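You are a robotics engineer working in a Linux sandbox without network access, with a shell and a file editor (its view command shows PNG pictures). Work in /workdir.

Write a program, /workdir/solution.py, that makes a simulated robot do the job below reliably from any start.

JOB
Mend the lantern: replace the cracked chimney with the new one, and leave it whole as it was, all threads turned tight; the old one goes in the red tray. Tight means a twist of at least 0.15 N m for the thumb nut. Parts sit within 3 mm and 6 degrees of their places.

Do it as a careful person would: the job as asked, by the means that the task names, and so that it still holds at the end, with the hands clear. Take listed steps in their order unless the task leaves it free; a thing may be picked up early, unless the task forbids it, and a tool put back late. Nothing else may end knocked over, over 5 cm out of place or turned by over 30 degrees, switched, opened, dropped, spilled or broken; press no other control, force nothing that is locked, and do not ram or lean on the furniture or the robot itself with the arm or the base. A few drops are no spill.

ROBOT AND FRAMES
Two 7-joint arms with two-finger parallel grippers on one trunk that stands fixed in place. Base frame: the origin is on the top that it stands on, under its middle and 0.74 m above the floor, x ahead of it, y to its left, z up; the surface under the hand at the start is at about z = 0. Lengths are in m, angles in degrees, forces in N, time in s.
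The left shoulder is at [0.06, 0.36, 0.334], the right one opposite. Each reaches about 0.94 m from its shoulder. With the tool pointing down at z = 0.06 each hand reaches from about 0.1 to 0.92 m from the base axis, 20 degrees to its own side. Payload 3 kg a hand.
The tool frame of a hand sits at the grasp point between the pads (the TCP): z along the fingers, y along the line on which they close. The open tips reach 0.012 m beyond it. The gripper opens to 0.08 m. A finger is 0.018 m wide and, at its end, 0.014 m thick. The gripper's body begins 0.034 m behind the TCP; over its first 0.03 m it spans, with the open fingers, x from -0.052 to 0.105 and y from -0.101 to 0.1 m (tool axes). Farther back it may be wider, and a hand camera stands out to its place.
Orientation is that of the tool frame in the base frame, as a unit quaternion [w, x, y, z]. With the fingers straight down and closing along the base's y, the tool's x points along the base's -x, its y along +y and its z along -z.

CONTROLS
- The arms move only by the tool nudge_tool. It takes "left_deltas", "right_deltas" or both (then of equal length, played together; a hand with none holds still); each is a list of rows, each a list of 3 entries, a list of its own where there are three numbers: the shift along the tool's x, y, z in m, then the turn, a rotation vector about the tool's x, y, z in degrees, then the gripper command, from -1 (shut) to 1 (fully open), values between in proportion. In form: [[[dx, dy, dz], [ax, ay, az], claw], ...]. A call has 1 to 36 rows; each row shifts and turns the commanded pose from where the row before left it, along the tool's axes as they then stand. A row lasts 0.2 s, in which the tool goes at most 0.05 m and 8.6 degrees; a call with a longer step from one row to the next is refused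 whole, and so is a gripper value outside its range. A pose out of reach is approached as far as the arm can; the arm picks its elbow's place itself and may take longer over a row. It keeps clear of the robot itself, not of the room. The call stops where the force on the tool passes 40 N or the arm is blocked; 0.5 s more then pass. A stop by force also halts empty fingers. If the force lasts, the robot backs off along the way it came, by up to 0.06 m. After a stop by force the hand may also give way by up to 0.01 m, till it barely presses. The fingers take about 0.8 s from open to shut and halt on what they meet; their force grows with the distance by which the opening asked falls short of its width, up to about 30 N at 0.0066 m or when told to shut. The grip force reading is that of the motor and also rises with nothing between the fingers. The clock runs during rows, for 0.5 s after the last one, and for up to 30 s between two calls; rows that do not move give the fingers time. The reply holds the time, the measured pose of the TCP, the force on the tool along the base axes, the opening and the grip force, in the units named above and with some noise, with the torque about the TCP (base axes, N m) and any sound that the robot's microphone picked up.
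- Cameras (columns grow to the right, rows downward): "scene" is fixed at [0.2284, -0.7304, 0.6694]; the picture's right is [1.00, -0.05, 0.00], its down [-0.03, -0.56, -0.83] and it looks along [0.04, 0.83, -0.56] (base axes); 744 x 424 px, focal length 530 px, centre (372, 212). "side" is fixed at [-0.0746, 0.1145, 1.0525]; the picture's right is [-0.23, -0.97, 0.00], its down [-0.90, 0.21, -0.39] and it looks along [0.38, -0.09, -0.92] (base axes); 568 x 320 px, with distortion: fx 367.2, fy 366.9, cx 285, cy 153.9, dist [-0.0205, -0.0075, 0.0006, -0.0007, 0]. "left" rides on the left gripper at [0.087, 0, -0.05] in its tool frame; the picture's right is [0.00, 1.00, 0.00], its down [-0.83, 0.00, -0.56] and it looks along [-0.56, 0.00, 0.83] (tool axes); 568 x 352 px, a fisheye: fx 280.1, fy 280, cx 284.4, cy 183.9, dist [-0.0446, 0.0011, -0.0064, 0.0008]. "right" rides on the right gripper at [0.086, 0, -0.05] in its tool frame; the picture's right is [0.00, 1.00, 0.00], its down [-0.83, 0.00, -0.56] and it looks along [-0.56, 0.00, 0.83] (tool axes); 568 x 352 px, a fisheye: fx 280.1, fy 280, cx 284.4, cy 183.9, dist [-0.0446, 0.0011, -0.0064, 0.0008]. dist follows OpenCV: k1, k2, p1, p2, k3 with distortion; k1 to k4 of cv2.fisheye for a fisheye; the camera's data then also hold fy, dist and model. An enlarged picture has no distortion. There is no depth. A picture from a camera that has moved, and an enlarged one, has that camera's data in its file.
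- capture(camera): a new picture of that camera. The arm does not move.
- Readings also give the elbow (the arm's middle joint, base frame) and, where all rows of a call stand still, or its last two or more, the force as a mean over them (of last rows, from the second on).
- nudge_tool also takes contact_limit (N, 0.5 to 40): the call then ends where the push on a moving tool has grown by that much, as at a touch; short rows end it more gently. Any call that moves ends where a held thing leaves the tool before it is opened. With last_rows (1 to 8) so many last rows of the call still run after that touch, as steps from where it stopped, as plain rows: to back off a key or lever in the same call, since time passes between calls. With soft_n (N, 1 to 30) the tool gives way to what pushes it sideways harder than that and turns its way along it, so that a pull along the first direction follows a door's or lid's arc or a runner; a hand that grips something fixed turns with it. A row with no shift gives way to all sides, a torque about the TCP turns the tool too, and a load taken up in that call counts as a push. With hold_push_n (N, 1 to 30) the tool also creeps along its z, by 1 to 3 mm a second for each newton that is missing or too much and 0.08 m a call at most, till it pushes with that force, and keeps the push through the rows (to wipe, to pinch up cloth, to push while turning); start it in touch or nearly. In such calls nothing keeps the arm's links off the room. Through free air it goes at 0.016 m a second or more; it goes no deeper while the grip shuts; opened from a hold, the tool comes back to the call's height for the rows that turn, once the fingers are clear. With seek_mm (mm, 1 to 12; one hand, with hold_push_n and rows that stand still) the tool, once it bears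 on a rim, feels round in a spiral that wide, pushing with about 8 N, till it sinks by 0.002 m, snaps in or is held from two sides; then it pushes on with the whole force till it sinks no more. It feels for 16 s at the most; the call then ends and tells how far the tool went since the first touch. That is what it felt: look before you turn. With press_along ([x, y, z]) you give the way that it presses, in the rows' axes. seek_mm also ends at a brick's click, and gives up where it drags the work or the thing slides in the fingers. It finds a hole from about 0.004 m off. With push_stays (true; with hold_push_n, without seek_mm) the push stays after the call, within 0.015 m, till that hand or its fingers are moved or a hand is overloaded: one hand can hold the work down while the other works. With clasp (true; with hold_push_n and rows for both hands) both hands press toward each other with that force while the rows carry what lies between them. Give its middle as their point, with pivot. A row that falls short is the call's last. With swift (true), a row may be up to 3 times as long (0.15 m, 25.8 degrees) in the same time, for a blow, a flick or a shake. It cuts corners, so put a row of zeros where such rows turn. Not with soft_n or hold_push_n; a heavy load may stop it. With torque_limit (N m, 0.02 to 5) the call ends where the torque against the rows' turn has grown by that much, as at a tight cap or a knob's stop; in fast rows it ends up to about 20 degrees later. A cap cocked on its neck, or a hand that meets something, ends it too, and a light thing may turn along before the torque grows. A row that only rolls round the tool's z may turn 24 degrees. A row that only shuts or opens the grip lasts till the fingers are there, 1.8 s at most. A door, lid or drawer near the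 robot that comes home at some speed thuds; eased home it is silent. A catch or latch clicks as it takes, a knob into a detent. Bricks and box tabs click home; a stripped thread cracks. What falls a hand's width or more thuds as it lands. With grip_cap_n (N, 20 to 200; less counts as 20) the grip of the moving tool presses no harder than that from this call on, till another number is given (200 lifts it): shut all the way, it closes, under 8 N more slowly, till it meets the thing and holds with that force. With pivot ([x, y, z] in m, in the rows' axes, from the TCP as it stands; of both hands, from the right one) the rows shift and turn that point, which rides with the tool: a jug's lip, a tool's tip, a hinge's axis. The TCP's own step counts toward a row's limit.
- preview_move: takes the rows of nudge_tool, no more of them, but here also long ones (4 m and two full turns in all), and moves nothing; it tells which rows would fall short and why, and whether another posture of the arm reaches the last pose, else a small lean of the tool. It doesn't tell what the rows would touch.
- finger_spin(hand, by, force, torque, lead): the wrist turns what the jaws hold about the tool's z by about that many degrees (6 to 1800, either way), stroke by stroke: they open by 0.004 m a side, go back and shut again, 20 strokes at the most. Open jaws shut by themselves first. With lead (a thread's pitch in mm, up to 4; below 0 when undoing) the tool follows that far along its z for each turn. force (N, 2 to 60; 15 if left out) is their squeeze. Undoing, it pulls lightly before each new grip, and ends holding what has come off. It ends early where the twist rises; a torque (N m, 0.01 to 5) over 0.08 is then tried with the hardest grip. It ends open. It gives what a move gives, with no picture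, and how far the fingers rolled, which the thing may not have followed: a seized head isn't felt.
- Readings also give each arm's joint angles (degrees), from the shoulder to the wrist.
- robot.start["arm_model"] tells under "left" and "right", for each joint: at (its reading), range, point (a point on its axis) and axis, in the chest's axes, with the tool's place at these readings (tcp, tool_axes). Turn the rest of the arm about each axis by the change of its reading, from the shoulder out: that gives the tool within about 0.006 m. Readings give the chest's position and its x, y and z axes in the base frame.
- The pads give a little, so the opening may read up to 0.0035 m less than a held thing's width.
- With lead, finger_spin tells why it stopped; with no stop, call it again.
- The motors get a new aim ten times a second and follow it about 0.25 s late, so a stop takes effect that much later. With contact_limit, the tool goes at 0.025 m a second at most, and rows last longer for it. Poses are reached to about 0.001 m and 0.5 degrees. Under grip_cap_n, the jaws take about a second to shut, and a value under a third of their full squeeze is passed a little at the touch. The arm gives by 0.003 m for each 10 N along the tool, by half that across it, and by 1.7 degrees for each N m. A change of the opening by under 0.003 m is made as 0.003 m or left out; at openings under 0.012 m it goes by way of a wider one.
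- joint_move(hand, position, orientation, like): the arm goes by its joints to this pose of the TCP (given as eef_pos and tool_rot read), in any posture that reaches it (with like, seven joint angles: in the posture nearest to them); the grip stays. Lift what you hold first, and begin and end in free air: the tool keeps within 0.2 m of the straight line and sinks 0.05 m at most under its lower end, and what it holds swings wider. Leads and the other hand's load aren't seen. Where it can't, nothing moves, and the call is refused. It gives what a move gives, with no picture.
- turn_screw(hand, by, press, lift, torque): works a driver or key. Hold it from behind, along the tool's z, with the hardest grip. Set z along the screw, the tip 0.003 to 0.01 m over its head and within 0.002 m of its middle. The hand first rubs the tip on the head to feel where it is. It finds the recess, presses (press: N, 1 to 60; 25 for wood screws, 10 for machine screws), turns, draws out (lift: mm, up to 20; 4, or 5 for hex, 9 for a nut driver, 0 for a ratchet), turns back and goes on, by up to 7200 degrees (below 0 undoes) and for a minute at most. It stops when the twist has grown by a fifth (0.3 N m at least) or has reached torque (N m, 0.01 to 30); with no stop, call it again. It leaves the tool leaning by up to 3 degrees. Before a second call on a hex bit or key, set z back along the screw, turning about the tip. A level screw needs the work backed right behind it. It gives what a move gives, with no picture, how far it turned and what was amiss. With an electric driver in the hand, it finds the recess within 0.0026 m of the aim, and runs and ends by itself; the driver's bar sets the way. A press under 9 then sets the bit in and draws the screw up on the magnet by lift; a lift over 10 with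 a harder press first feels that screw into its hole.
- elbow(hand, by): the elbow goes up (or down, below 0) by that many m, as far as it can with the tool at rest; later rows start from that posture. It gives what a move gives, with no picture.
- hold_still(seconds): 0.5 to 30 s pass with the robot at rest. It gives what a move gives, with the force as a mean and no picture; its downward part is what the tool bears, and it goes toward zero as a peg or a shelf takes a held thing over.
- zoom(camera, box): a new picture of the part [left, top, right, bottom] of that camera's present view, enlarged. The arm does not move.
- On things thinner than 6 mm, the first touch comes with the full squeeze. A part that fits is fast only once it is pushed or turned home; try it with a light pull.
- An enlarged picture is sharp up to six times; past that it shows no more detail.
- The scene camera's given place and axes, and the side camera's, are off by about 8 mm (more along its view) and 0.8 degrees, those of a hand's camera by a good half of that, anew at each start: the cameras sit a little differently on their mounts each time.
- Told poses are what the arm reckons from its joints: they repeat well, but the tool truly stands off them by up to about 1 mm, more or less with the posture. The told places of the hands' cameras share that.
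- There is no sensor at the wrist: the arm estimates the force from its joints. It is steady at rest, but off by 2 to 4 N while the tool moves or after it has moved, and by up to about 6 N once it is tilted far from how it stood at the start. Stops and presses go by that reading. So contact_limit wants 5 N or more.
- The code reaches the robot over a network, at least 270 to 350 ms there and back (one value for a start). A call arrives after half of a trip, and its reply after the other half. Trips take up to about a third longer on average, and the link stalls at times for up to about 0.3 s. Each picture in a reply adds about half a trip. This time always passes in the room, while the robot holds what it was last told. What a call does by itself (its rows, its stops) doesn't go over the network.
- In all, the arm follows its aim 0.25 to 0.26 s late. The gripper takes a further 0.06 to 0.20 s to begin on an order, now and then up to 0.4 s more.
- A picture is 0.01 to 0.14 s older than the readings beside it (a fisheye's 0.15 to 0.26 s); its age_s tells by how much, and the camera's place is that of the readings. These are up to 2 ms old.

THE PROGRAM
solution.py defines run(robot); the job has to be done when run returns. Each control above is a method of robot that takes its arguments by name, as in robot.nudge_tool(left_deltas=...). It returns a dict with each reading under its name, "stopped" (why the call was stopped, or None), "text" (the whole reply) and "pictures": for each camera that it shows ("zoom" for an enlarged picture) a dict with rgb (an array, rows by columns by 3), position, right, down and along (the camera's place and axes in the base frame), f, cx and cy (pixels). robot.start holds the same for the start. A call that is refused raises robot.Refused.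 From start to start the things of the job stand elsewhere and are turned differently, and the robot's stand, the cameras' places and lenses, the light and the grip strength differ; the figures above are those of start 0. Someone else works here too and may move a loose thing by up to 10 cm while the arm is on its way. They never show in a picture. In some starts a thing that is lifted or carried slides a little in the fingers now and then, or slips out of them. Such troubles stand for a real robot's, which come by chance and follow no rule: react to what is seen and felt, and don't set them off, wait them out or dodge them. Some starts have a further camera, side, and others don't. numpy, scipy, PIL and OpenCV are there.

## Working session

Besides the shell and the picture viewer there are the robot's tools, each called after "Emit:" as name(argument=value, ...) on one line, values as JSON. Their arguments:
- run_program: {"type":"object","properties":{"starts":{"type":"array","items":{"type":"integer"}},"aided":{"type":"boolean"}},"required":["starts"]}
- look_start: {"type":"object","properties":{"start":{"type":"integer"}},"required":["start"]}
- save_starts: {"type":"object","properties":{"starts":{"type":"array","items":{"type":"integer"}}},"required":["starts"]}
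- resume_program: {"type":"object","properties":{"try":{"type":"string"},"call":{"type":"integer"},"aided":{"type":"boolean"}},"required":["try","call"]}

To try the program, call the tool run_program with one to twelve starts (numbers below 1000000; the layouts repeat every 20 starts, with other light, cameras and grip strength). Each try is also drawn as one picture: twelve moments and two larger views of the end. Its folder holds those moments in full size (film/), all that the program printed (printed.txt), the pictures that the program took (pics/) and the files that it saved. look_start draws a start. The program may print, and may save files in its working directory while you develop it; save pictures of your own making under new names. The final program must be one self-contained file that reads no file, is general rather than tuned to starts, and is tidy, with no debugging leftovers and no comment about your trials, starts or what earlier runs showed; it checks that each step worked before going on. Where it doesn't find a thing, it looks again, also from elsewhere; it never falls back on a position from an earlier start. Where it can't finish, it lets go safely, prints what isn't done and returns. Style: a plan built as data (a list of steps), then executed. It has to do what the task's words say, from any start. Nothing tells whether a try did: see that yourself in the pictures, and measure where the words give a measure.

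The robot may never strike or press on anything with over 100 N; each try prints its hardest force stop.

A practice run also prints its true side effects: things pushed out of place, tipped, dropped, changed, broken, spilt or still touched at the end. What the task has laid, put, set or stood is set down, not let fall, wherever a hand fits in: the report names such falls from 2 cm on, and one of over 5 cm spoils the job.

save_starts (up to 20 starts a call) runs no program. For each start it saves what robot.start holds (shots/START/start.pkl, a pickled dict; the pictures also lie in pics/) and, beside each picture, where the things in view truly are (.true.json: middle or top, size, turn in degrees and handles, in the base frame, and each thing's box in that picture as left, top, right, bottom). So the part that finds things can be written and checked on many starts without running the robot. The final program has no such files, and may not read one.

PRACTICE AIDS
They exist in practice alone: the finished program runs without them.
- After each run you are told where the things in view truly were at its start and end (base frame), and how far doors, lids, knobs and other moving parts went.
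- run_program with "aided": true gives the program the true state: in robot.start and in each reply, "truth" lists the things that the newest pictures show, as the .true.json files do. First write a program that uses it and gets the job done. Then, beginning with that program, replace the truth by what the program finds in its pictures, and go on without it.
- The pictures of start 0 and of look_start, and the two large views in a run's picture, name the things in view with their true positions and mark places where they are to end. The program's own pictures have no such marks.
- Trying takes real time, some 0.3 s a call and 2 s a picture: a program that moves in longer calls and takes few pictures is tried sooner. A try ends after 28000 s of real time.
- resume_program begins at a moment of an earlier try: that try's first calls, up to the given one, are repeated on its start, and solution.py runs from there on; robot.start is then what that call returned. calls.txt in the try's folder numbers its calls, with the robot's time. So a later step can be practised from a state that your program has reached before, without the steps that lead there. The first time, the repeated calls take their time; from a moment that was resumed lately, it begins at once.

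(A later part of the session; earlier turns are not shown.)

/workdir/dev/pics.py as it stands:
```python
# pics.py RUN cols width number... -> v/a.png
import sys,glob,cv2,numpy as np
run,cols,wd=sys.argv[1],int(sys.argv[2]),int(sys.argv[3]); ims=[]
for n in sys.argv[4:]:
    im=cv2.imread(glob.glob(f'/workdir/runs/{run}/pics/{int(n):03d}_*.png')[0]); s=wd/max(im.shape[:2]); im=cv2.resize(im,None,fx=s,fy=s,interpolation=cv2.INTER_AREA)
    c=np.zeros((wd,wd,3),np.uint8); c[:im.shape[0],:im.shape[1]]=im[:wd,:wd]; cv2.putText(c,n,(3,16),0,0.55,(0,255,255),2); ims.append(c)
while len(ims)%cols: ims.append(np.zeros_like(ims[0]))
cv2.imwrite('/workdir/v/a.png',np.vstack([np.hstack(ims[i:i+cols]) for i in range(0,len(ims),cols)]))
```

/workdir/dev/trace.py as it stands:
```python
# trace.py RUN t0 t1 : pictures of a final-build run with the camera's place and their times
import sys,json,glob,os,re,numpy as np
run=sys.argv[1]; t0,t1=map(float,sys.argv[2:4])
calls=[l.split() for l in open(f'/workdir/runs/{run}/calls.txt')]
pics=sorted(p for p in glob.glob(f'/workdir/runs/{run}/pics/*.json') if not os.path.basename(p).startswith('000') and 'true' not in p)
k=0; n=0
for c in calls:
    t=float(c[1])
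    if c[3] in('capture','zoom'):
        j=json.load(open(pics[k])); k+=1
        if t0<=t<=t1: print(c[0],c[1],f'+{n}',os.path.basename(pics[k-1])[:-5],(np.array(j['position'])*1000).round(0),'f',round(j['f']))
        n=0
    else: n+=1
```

View /workdir/v/a.png

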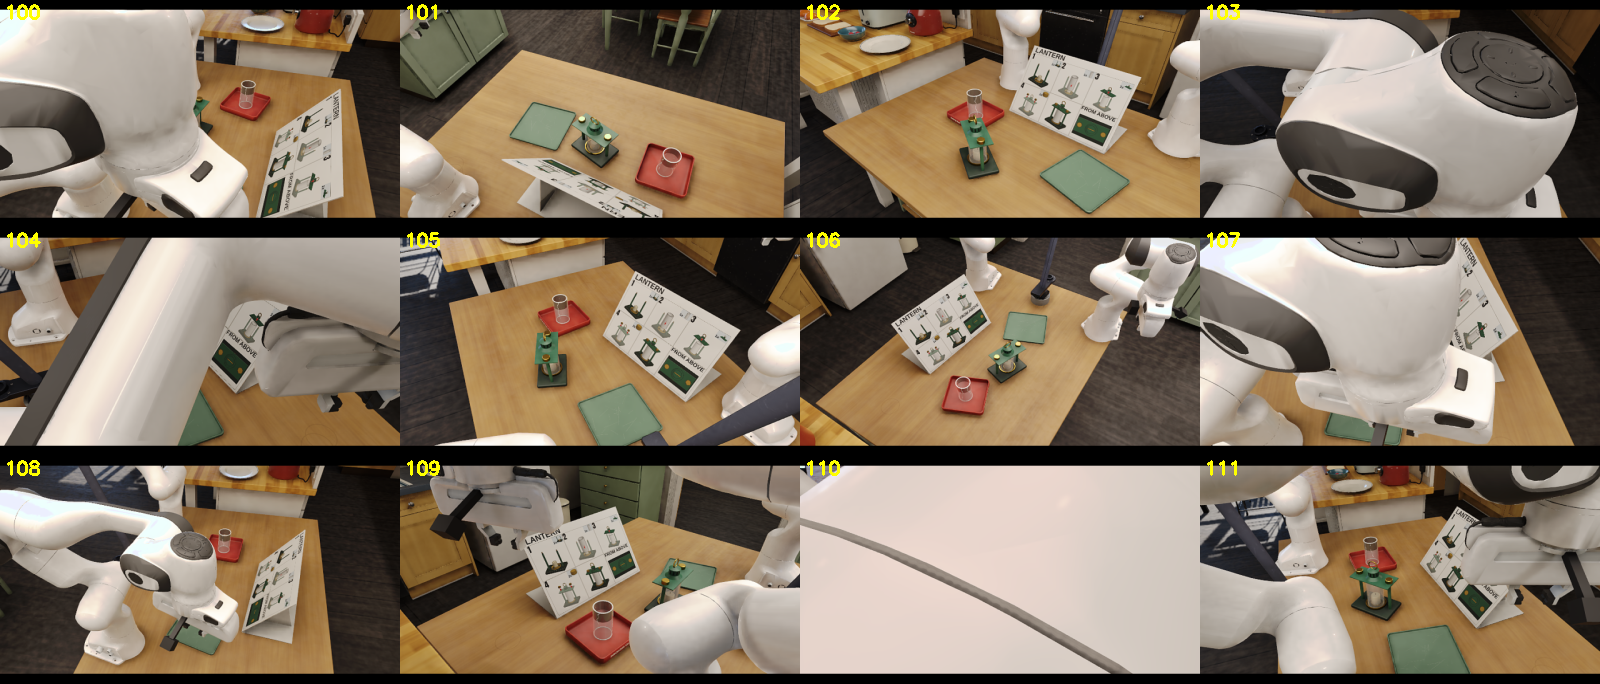

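Emit:
run_program(starts=[112,113,114,115,116,117,118,119,120,121,122,123])

```text
start 112: the program ran to its end; ended at 1359 s after 669 calls; force stops 0; side effects: none; picture: runs/043_start112/film.png
truly, at the start (base frame, m): lantern foot middle [0.505, -0.111, 0.077], turned 71.0 degrees; new chimney middle [0.411, 0.19, 0.067], turned 97.0 degrees; lantern hood middle [0.505, -0.111, 0.179], turned 71.0 degrees; thumb nut middle [0.487, -0.164, 0.153], turned 71.0 degrees; thumb nut middle [0.524, -0.058, 0.153], turned 71.0 degrees; cracked chimney middle [0.505, -0.111, 0.08], turned 71.0 degrees; red tray top [0.378, -0.378, 0.005], turned 105.0 degrees; spares tray middle [0.445, 0.164, 0.006], turned 97.0 degrees; red tray middle [0.378, -0.378, 0.015], turned 105.0 degrees; lantern leaflet middle [0.176, -0.039, 0.133], turned 88.0 degrees
truly, at the end (base frame, m): lantern foot middle [0.504, -0.108, 0.077], turned 68.0 degrees; new chimney middle [0.505, -0.108, 0.08], turned 90.0 degrees; lantern hood middle [0.505, -0.108, 0.179], turned 68.0 degrees; thumb nut middle [0.484, -0.16, 0.153], turned -77.0 degrees; thumb nut middle [0.525, -0.056, 0.153], turned 145.0 degrees; cracked chimney middle [0.379, -0.379, 0.067], turned 8.0 degrees; red tray top [0.378, -0.378, 0.005], turned 105.0 degrees; blender jug middle [0.16, -0.875, 0.438], turned 90.0 degrees
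start the second thumb nut on its stud: the fingers did not close on the second thumb nut
start the second thumb nut on its stud: the left hand does not get to its place: stopped in row 1 (left hand): the force on the tool changed by as much as was asked; the commanded pose now lies on the row's line, as far along as the tool got
start the second thumb nut on its stud: the left hand does not get to its place: stopped in row 1 (left hand): the force on the tool changed by as much as was asked; the commanded pose now lies on the row's line, as far along as the tool got
start the second thumb nut on its stud: the right hand does not get to its place: stopped in row 1 (right hand): the force on the tool changed by as much as was asked; the commanded pose now lies on the row's line, as far along as the tool got
The second thumb nut bears 0.32 N m.
The first thumb nut bears 0.23 N m.
The lantern is mended.

start 113: the program ran to its end; ended at 1413 s after 748 calls; force stops 0; side effects: none; picture: runs/043_start113/film.png
truly, at the start (base frame, m): lantern foot middle [0.456, 0.123, 0.077], turned 156.0 degrees; new chimney middle [0.171, -0.008, 0.067], turned -178.0 degrees; lantern hood middle [0.456, 0.123, 0.179], turned 156.0 degrees; thumb nut middle [0.507, 0.1, 0.153], turned 156.0 degrees; thumb nut middle [0.405, 0.146, 0.153], turned 156.0 degrees; cracked chimney middle [0.456, 0.123, 0.08], turned 156.0 degrees; red tray top [0.73, -0.022, 0.005], turned 179.0 degrees; lantern leaflet middle [0.373, -0.242, 0.133], turned -169.0 degrees; red tray middle [0.73, -0.022, 0.015], turned 179.0 degrees
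truly, at the end (base frame, m): lantern foot middle [0.454, 0.115, 0.077], turned 165.0 degrees; new chimney middle [0.454, 0.114, 0.08], turned -130.0 degrees; lantern hood middle [0.454, 0.115, 0.179], turned 165.0 degrees; thumb nut middle [0.508, 0.101, 0.153], turned 61.0 degrees; thumb nut middle [0.4, 0.13, 0.153], turned -117.0 degrees; cracked chimney middle [0.732, -0.02, 0.067], turned 108.0 degrees; red tray top [0.73, -0.022, 0.005], turned 179.0 degrees
put the hood back on: the fingers did not close on the hood
The second thumb nut bears 0.24 N m.
The first thumb nut bears 0.32 N m.
The lantern is mended.

start 114: the program ran to its end; ended at 1257 s after 665 calls; force stops 0; side effects: none; picture: runs/043_start114/film.png
truly, at the start (base frame, m): lantern foot middle [0.459, 0.113, 0.077], turned 146.0 degrees; new chimney middle [0.195, -0.018, 0.067], turned -173.0 degrees; lantern hood middle [0.459, 0.113, 0.179], turned 146.0 degrees; thumb nut middle [0.505, 0.081, 0.153], turned 146.0 degrees; thumb nut middle [0.412, 0.144, 0.153], turned 146.0 degrees; cracked chimney middle [0.459, 0.113, 0.08], turned 146.0 degrees; red tray top [0.742, 0.04, 0.005], turned 159.0 degrees; lantern leaflet middle [0.38, -0.245, 0.133], turned 177.0 degrees
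truly, at the end (base frame, m): lantern foot middle [0.458, 0.117, 0.077], turned 143.0 degrees; new chimney middle [0.458, 0.118, 0.08], turned -150.0 degrees; lantern hood middle [0.459, 0.118, 0.179], turned 143.0 degrees; thumb nut middle [0.503, 0.084, 0.153], turned 37.0 degrees; thumb nut middle [0.413, 0.151, 0.153], turned -25.0 degrees; cracked chimney middle [0.742, 0.038, 0.067], turned 145.0 degrees; red tray top [0.742, 0.04, 0.005], turned 159.0 degrees
The second thumb nut bears 0.44 N m.
The first thumb nut bears 0.39 N m.
The lantern is mended.

start 115: the program ran to its end; ended at 1489 s after 750 calls; force stops 0; side effects: none; picture: runs/043_start115/film.png
truly, at the start (base frame, m): lantern foot middle [0.507, -0.029, 0.077], turned 56.0 degrees; new chimney middle [0.406, 0.222, 0.067], turned 83.0 degrees; lantern hood middle [0.507, -0.029, 0.179], turned 56.0 degrees; thumb nut middle [0.475, -0.076, 0.153], turned 56.0 degrees; thumb nut middle [0.538, 0.017, 0.153], turned 56.0 degrees; cracked chimney middle [0.507, -0.029, 0.08], turned 56.0 degrees; red tray top [0.423, -0.334, 0.005], turned 107.0 degrees; red tray middle [0.423, -0.334, 0.015], turned 107.0 degrees; spares tray middle [0.432, 0.188, 0.006], turned 83.0 degrees
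truly, at the end (base frame, m): lantern foot middle [0.505, -0.028, 0.077], turned 59.0 degrees; new chimney middle [0.505, -0.028, 0.08], turned 64.0 degrees; lantern hood middle [0.506, -0.029, 0.179], turned 59.0 degrees; thumb nut middle [0.477, -0.076, 0.153], turned -45.0 degrees; thumb nut middle [0.534, 0.021, 0.153], turned -10.0 degrees; cracked chimney middle [0.423, -0.334, 0.067], turned 15.0 degrees; red tray top [0.423, -0.334, 0.005], turned 107.0 degrees; blender speed dial middle [0.252, -0.85, 0.27], turned to 0.0 degrees (shut 0.0, open 120.0); breakfast plate middle [0.405, -0.83, 0.196], turned 180.0 degrees; blender middle [0.16, -0.85, 0.26], turned 90.0 degrees
truly, parts that move: blender speed dial turns from 0 (shut) to 120 (open) degrees: 0 at the start, 0 to 0 on the way, 0 at the end
start the first thumb nut on its stud: the fingers did not close on the first thumb nut
The second thumb nut bears 0.30 N m.
The first thumb nut bears 0.37 N m.
The lantern is mended.

start 116: the program ran to its end; ended at 1291 s after 623 calls; force stops 0; side effects: none; picture: runs/043_start116/film.png
truly, at the start (base frame, m): lantern foot middle [0.209, 0.04, 0.077], turned -76.0 degrees; new chimney middle [0.35, -0.26, 0.067], turned -79.0 degrees; lantern hood middle [0.209, 0.04, 0.179], turned -76.0 degrees; thumb nut middle [0.196, 0.094, 0.153], turned -76.0 degrees; thumb nut middle [0.222, -0.015, 0.153], turned -76.0 degrees; cracked chimney middle [0.209, 0.04, 0.08], turned -76.0 degrees; red tray top [0.329, 0.277, 0.005], turned -81.0 degrees; lantern leaflet middle [0.595, -0.07, 0.133], turned -86.0 degrees; red tray middle [0.329, 0.277, 0.015], turned -81.0 degrees
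truly, at the end (base frame, m): lantern foot middle [0.207, 0.038, 0.077], turned -78.0 degrees; new chimney middle [0.208, 0.038, 0.08], turned -7.0 degrees; lantern hood middle [0.208, 0.038, 0.179], turned -78.0 degrees; thumb nut middle [0.196, 0.092, 0.153], turned 175.0 degrees; thumb nut middle [0.219, -0.017, 0.153], turned 175.0 degrees; cracked chimney middle [0.327, 0.281, 0.067], turned -102.0 degrees; red tray top [0.329, 0.277, 0.005], turned -81.0 degrees; blender speed dial middle [0.497, 0.8, 0.27], turned to 0.0 degrees (shut 0.0, open 120.0); breakfast plate middle [0.345, 0.78, 0.196], turned 0.0 degrees; blender middle [0.59, 0.8, 0.26], turned -90.0 degrees
truly, parts that move: blender speed dial turns from 0 (shut) to 120 (open) degrees: 0 at the start, 0 to 0 on the way, 0 at the end
The second thumb nut bears 0.40 N m.
The first thumb nut bears 0.33 N m.
The lantern is mended.

start 117: the program ran to its end; ended at 1413 s after 745 calls; force stops 0; side effects: none; picture: runs/043_start117/film.png
truly, at the start (base frame, m): lantern foot middle [0.579, 0.01, 0.077], turned 114.0 degrees; new chimney middle [0.419, 0.319, 0.067], turned 76.0 degrees; lantern hood middle [0.579, 0.01, 0.179], turned 114.0 degrees; thumb nut middle [0.602, -0.041, 0.153], turned 114.0 degrees; thumb nut middle [0.557, 0.061, 0.153], turned 114.0 degrees; cracked chimney middle [0.579, 0.01, 0.08], turned 114.0 degrees; red tray top [0.432, -0.233, 0.005], turned 115.0 degrees; red tray middle [0.432, -0.233, 0.015], turned 115.0 degrees; spares tray middle [0.441, 0.283, 0.006], turned 76.0 degrees
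truly, at the end (base frame, m): lantern foot middle [0.578, 0.013, 0.077], turned 105.0 degrees; new chimney middle [0.579, 0.013, 0.08], turned 21.0 degrees; lantern hood middle [0.579, 0.014, 0.179], turned 105.0 degrees; thumb nut middle [0.593, -0.041, 0.153], turned 175.0 degrees; thumb nut middle [0.563, 0.067, 0.153], turned -179.0 degrees; cracked chimney middle [0.432, -0.233, 0.067], turned 100.0 degrees; red tray top [0.432, -0.233, 0.005], turned 115.0 degrees; breakfast plate middle [0.405, -0.73, 0.196], turned -180.0 degrees; blender middle [0.16, -0.75, 0.26], turned 90.0 degrees; blender cord middle [0.046, -0.686, 0.205]
The second thumb nut bears 0.36 N m.
The first thumb nut bears 0.34 N m.
The lantern is mended.

start 118: the program ran to its end; ended at 1301 s after 640 calls; force stops 0; side effects: none; picture: runs/043_start118/film.png
truly, at the start (base frame, m): lantern foot middle [0.442, -0.095, 0.077], turned 89.0 degrees; new chimney middle [0.416, 0.23, 0.067], turned 76.0 degrees; lantern hood middle [0.442, -0.095, 0.179], turned 89.0 degrees; thumb nut middle [0.441, -0.151, 0.153], turned 89.0 degrees; thumb nut middle [0.443, -0.039, 0.153], turned 89.0 degrees; cracked chimney middle [0.442, -0.095, 0.08], turned 89.0 degrees; red tray top [0.341, -0.318, 0.005], turned 82.0 degrees; spares tray middle [0.438, 0.194, 0.006], turned 76.0 degrees
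truly, at the end (base frame, m): lantern foot middle [0.439, -0.092, 0.077], turned 92.0 degrees; new chimney middle [0.44, -0.092, 0.08], turned 18.0 degrees; lantern hood middle [0.44, -0.092, 0.179], turned 93.0 degrees; thumb nut middle [0.441, -0.148, 0.153], turned 166.0 degrees; thumb nut middle [0.437, -0.036, 0.153], turned 165.0 degrees; cracked chimney middle [0.343, -0.317, 0.067], turned 90.0 degrees; red tray top [0.341, -0.318, 0.005], turned 82.0 degrees; blender speed dial middle [0.253, -0.85, 0.27], turned to 0.0 degrees (shut 0.0, open 120.0); breakfast plate middle [0.405, -0.83, 0.196], turned -180.0 degrees; blender middle [0.16, -0.85, 0.26], turned 90.0 degrees
truly, parts that move: blender speed dial turns from 0 (shut) to 120 (open) degrees: 0 at the start, 0 to 0 on the way, 0 at the end
The second thumb nut bears 0.34 N m.
The first thumb nut bears 0.35 N m.
The lantern is mended.

start 119: the program ran to its end; ended at 1343 s after 682 calls; force stops 0; side effects: none; picture: runs/043_start119/film.png
truly, at the start (base frame, m): lantern foot middle [0.512, -0.118, 0.077], turned 119.0 degrees; new chimney middle [0.412, 0.122, 0.067], turned 90.0 degrees; lantern hood middle [0.512, -0.118, 0.179], turned 119.0 degrees; thumb nut middle [0.539, -0.167, 0.153], turned 119.0 degrees; thumb nut middle [0.485, -0.069, 0.153], turned 119.0 degrees; cracked chimney middle [0.512, -0.118, 0.08], turned 119.0 degrees; red tray top [0.435, -0.351, 0.005], turned 101.0 degrees; red tray middle [0.435, -0.351, 0.015], turned 101.0 degrees; spares tray middle [0.442, 0.092, 0.006], turned 90.0 degrees
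truly, at the end (base frame, m): lantern foot middle [0.5, -0.117, 0.077], turned 119.0 degrees; new chimney middle [0.501, -0.118, 0.08], turned 94.0 degrees; lantern hood middle [0.501, -0.118, 0.179], turned 119.0 degrees; thumb nut middle [0.527, -0.166, 0.153], turned -164.0 degrees; thumb nut middle [0.473, -0.068, 0.153], turned 17.0 degrees; cracked chimney middle [0.438, -0.35, 0.067], turned 83.0 degrees; red tray top [0.435, -0.351, 0.005], turned 101.0 degrees
The second thumb nut bears 0.25 N m.
The first thumb nut bears 0.35 N m.
The lantern is mended.

start 120: the program ran to its end; ended at 1252 s after 628 calls; force stops 0; side effects: none; picture: runs/043_start120/film.png
truly, at the start (base frame, m): lantern foot middle [0.21, 0.037, 0.077], turned -95.0 degrees; new chimney middle [0.341, -0.267, 0.067], turned -102.0 degrees; lantern hood middle [0.21, 0.037, 0.179], turned -95.0 degrees; thumb nut middle [0.214, 0.092, 0.153], turned -95.0 degrees; thumb nut middle [0.205, -0.019, 0.153], turned -95.0 degrees; cracked chimney middle [0.21, 0.037, 0.08], turned -95.0 degrees; red tray top [0.363, 0.279, 0.005], turned -105.0 degrees; lantern leaflet middle [0.595, -0.075, 0.133], turned -93.0 degrees; red tray middle [0.363, 0.279, 0.015], turned -105.0 degrees
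truly, at the end (base frame, m): lantern foot middle [0.209, 0.039, 0.077], turned -95.0 degrees; new chimney middle [0.209, 0.038, 0.08], turned -122.0 degrees; lantern hood middle [0.21, 0.038, 0.179], turned -95.0 degrees; thumb nut middle [0.214, 0.095, 0.153], turned -20.0 degrees; thumb nut middle [0.204, -0.017, 0.153], turned -19.0 degrees; cracked chimney middle [0.364, 0.278, 0.067], turned -25.0 degrees; red tray top [0.363, 0.279, 0.005], turned -105.0 degrees; blender speed dial middle [0.497, 0.8, 0.27], turned to 0.0 degrees (shut 0.0, open 120.0); breakfast plate middle [0.345, 0.78, 0.196], turned 0.0 degrees; blender middle [0.59, 0.8, 0.26], turned -90.0 degrees
truly, parts that move: blender speed dial turns from 0 (shut) to 120 (open) degrees: 0 at the start, 0 to 0 on the way, 0 at the end
start the first thumb nut on its stud: the fingers did not close on the first thumb nut
The second thumb nut bears 0.29 N m.
The first thumb nut bears 0.38 N m.
The lantern is mended.

start 121: the program ran to its end; ended at 1369 s after 655 calls; force stops 0; side effects: none; picture: runs/043_start121/film.png
truly, at the start (base frame, m): lantern foot middle [0.403, 0.015, 0.077], turned 72.0 degrees; new chimney middle [0.4, 0.274, 0.067], turned 94.0 degrees; lantern hood middle [0.403, 0.015, 0.179], turned 72.0 degrees; thumb nut middle [0.385, -0.039, 0.153], turned 72.0 degrees; thumb nut middle [0.42, 0.068, 0.153], turned 72.0 degrees; cracked chimney middle [0.403, 0.015, 0.08], turned 72.0 degrees; red tray top [0.415, -0.243, 0.005], turned 91.0 degrees; red tray middle [0.415, -0.243, 0.015], turned 91.0 degrees; spares tray middle [0.432, 0.247, 0.006], turned 94.0 degrees
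truly, at the end (base frame, m): lantern foot middle [0.402, 0.014, 0.077], turned 71.0 degrees; new chimney middle [0.403, 0.014, 0.08], turned 80.0 degrees; lantern hood middle [0.403, 0.014, 0.179], turned 71.0 degrees; thumb nut middle [0.384, -0.039, 0.153], turned 147.0 degrees; thumb nut middle [0.42, 0.067, 0.153], turned -24.0 degrees; cracked chimney middle [0.417, -0.241, 0.067], turned 98.0 degrees; red tray top [0.415, -0.243, 0.005], turned 91.0 degrees; blender jug middle [0.16, -0.775, 0.438], turned 90.0 degrees; blender speed dial middle [0.253, -0.8, 0.27], turned to 0.0 degrees (shut 0.0, open 120.0); breakfast plate middle [0.405, -0.78, 0.196], turned -180.0 degrees; blender middle [0.16, -0.8, 0.26], turned 90.0 degrees; blender plug middle [0.017, -0.72, 0.28], turned 90.0 degrees
truly, parts that move: blender speed dial turns from 0 (shut) to 120 (open) degrees: 0 at the start, 0 to 0 on the way, 0 at the end
start the first thumb nut on its stud: the fingers did not close on the first thumb nut
The second thumb nut bears 0.30 N m.
The first thumb nut bears 0.51 N m.
The lantern is mended.

start 122: the program ran to its end; ended at 1315 s after 691 calls; force stops 0; side effects: none; picture: runs/043_start122/film.png
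truly, at the start (base frame, m): lantern foot middle [0.575, -0.105, 0.077], turned 58.0 degrees; new chimney middle [0.396, 0.235, 0.067], turned 79.0 degrees; lantern hood middle [0.575, -0.105, 0.179], turned 58.0 degrees; thumb nut middle [0.545, -0.152, 0.153], turned 58.0 degrees; thumb nut middle [0.605, -0.058, 0.153], turned 58.0 degrees; cracked chimney middle [0.575, -0.105, 0.08], turned 58.0 degrees; red tray top [0.385, -0.3, 0.005], turned 87.0 degrees; red tray middle [0.385, -0.3, 0.015], turned 87.0 degrees; spares tray middle [0.42, 0.2, 0.006], turned 79.0 degrees
truly, at the end (base frame, m): lantern foot middle [0.569, -0.099, 0.077], turned 64.0 degrees; new chimney middle [0.568, -0.099, 0.08], turned 64.0 degrees; lantern hood middle [0.567, -0.099, 0.179], turned 64.0 degrees; thumb nut middle [0.544, -0.149, 0.153], turned -39.0 degrees; thumb nut middle [0.593, -0.049, 0.153], turned 140.0 degrees; cracked chimney middle [0.386, -0.299, 0.067], turned 21.0 degrees; red tray top [0.385, -0.3, 0.005], turned 87.0 degrees; blender jug middle [0.16, -0.825, 0.438], turned 90.0 degrees; blender speed dial middle [0.253, -0.85, 0.27], turned to 0.0 degrees (shut 0.0, open 120.0); breakfast plate middle [0.405, -0.83, 0.196], turned -180.0 degrees; blender middle [0.16, -0.85, 0.26], turned 90.0 degrees
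truly, parts that move: blender speed dial turns from 0 (shut) to 120 (open) degrees: 0 at the start, 0 to 0 on the way, 0 at the end
The second thumb nut bears 0.27 N m.
The first thumb nut bears 0.25 N m.
The lantern is mended.

start 123: the program ran to its end; ended at 1363 s after 704 calls; force stops 0; side effects: none; picture: runs/043_start123/film.png
truly, at the start (base frame, m): lantern foot middle [0.329, 0.024, 0.077], turned -88.0 degrees; new chimney middle [0.362, -0.263, 0.067], turned -97.0 degrees; lantern hood middle [0.329, 0.024, 0.179], turned -88.0 degrees; thumb nut middle [0.327, 0.08, 0.153], turned -88.0 degrees; thumb nut middle [0.331, -0.032, 0.153], turned -88.0 degrees; cracked chimney middle [0.329, 0.024, 0.08], turned -88.0 degrees; red tray top [0.31, 0.281, 0.005], turned -70.0 degrees; lantern leaflet middle [0.609, -0.003, 0.133], turned -76.0 degrees; spares tray middle [0.335, -0.23, 0.006], turned -97.0 degrees
truly, at the end (base frame, m): lantern foot middle [0.324, 0.025, 0.077], turned -85.0 degrees; new chimney middle [0.323, 0.024, 0.08], turned -29.0 degrees; lantern hood middle [0.324, 0.024, 0.179], turned -85.0 degrees; thumb nut middle [0.319, 0.081, 0.153], turned 173.0 degrees; thumb nut middle [0.329, -0.031, 0.153], turned 173.0 degrees; cracked chimney middle [0.311, 0.283, 0.067], turned -101.0 degrees; red tray top [0.31, 0.281, 0.005], turned -70.0 degrees; blender speed dial middle [0.497, 0.8, 0.27], turned to 0.0 degrees (shut 0.0, open 120.0); breakfast plate middle [0.345, 0.78, 0.196], turned 0.0 degrees; blender middle [0.59, 0.8, 0.26], turned -90.0 degrees
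truly, parts that move: blender speed dial turns from 0 (shut) to 120 (open) degrees: 0 at the start, 0 to 0 on the way, 0 at the end
The second thumb nut bears 0.29 N m.
The first thumb nut bears 0.27 N m.
The lantern is mended.
```

```bash
cd /workdir && md5sum solution.py v/final_042.py runs/043_start123/solution.py && grep -nE "truth|pickle|[^._a-z]open\(|harness|_log\(|TODO|start [0-9]|trial" solution.py; python3 - <<'E'
import subprocess,re
out=subprocess.run('python3 dev/trace.py 043_start112 880 1080',shell=True,capture_output=True,text=True).stdout.splitlines()
sel=[l for l in out if 'zoom' in l]
print(' | '.join(f"{l.split()[1]} {l.split()[3][:3]} z{re.findall(r'[-0-9]+[.]',l.split('[')[1])[2]}" for l in sel))
E
```

```text
9afc1717db8ec6f54473e73a245f7bb8  solution.py
9afc1717db8ec6f54473e73a245f7bb8  v/final_042.py
9afc1717db8ec6f54473e73a245f7bb8  runs/043_start123/solution.py
864:    def open(self, opening):
896.2 477 z353. | 922.3 485 z352. | 959.8 495 z352. | 983.7 500 z66. | 996.5 507 z353. | 997.2 508 z353. | 1005.2 511 z239. | 1007.3 513 z239. | 1007.8 514 z239. | 1019.5 522 z220. | 1025.8 525 z220. | 1027.9 527 z219. | 1037.7 531 z219. | 1039.8 533 z219. | 1047.7 535 z219. | 1049.9 537 z218. | 1058.5 540 z218. | 1060.6 542 z218. | 1067.7 545 z217. | 1069.9 547 z218. | 1078.2 550 z217.
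```

```bash
cd /workdir && python3 dev/trace.py 043_start112 835 900 | cut -c1-60 | tail -9; python3 dev/pics.py 043_start112 4 280 477 485 495 500
```

```text
407 843.0 +4 454_zoom [609. 189. 355.] f 1308
411 859.0 +3 459_zoom [608. 189.  67.] f 981
417 866.8 +5 465_zoom [609. 190. 354.] f 1308
419 869.9 +1 467_left [608. 189. 422.] f 280
420 870.4 +0 468_zoom [608. 189. 422.] f 1100
422 873.9 +1 470_zoom [541. 237. 354.] f 1298
429 896.2 +6 477_zoom [600. 240. 353.] f 1298
```

View /workdir/v/a.png

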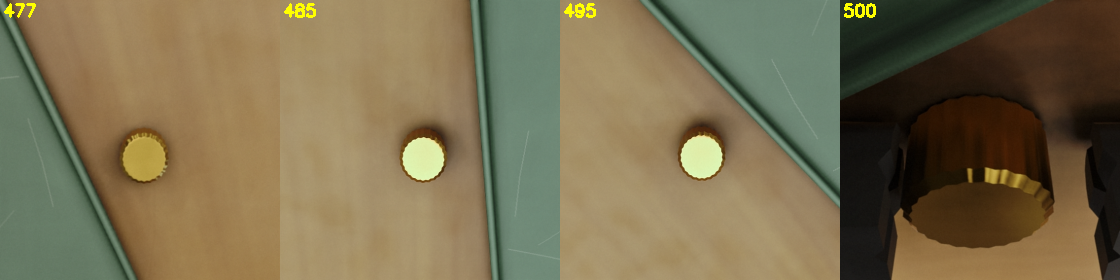

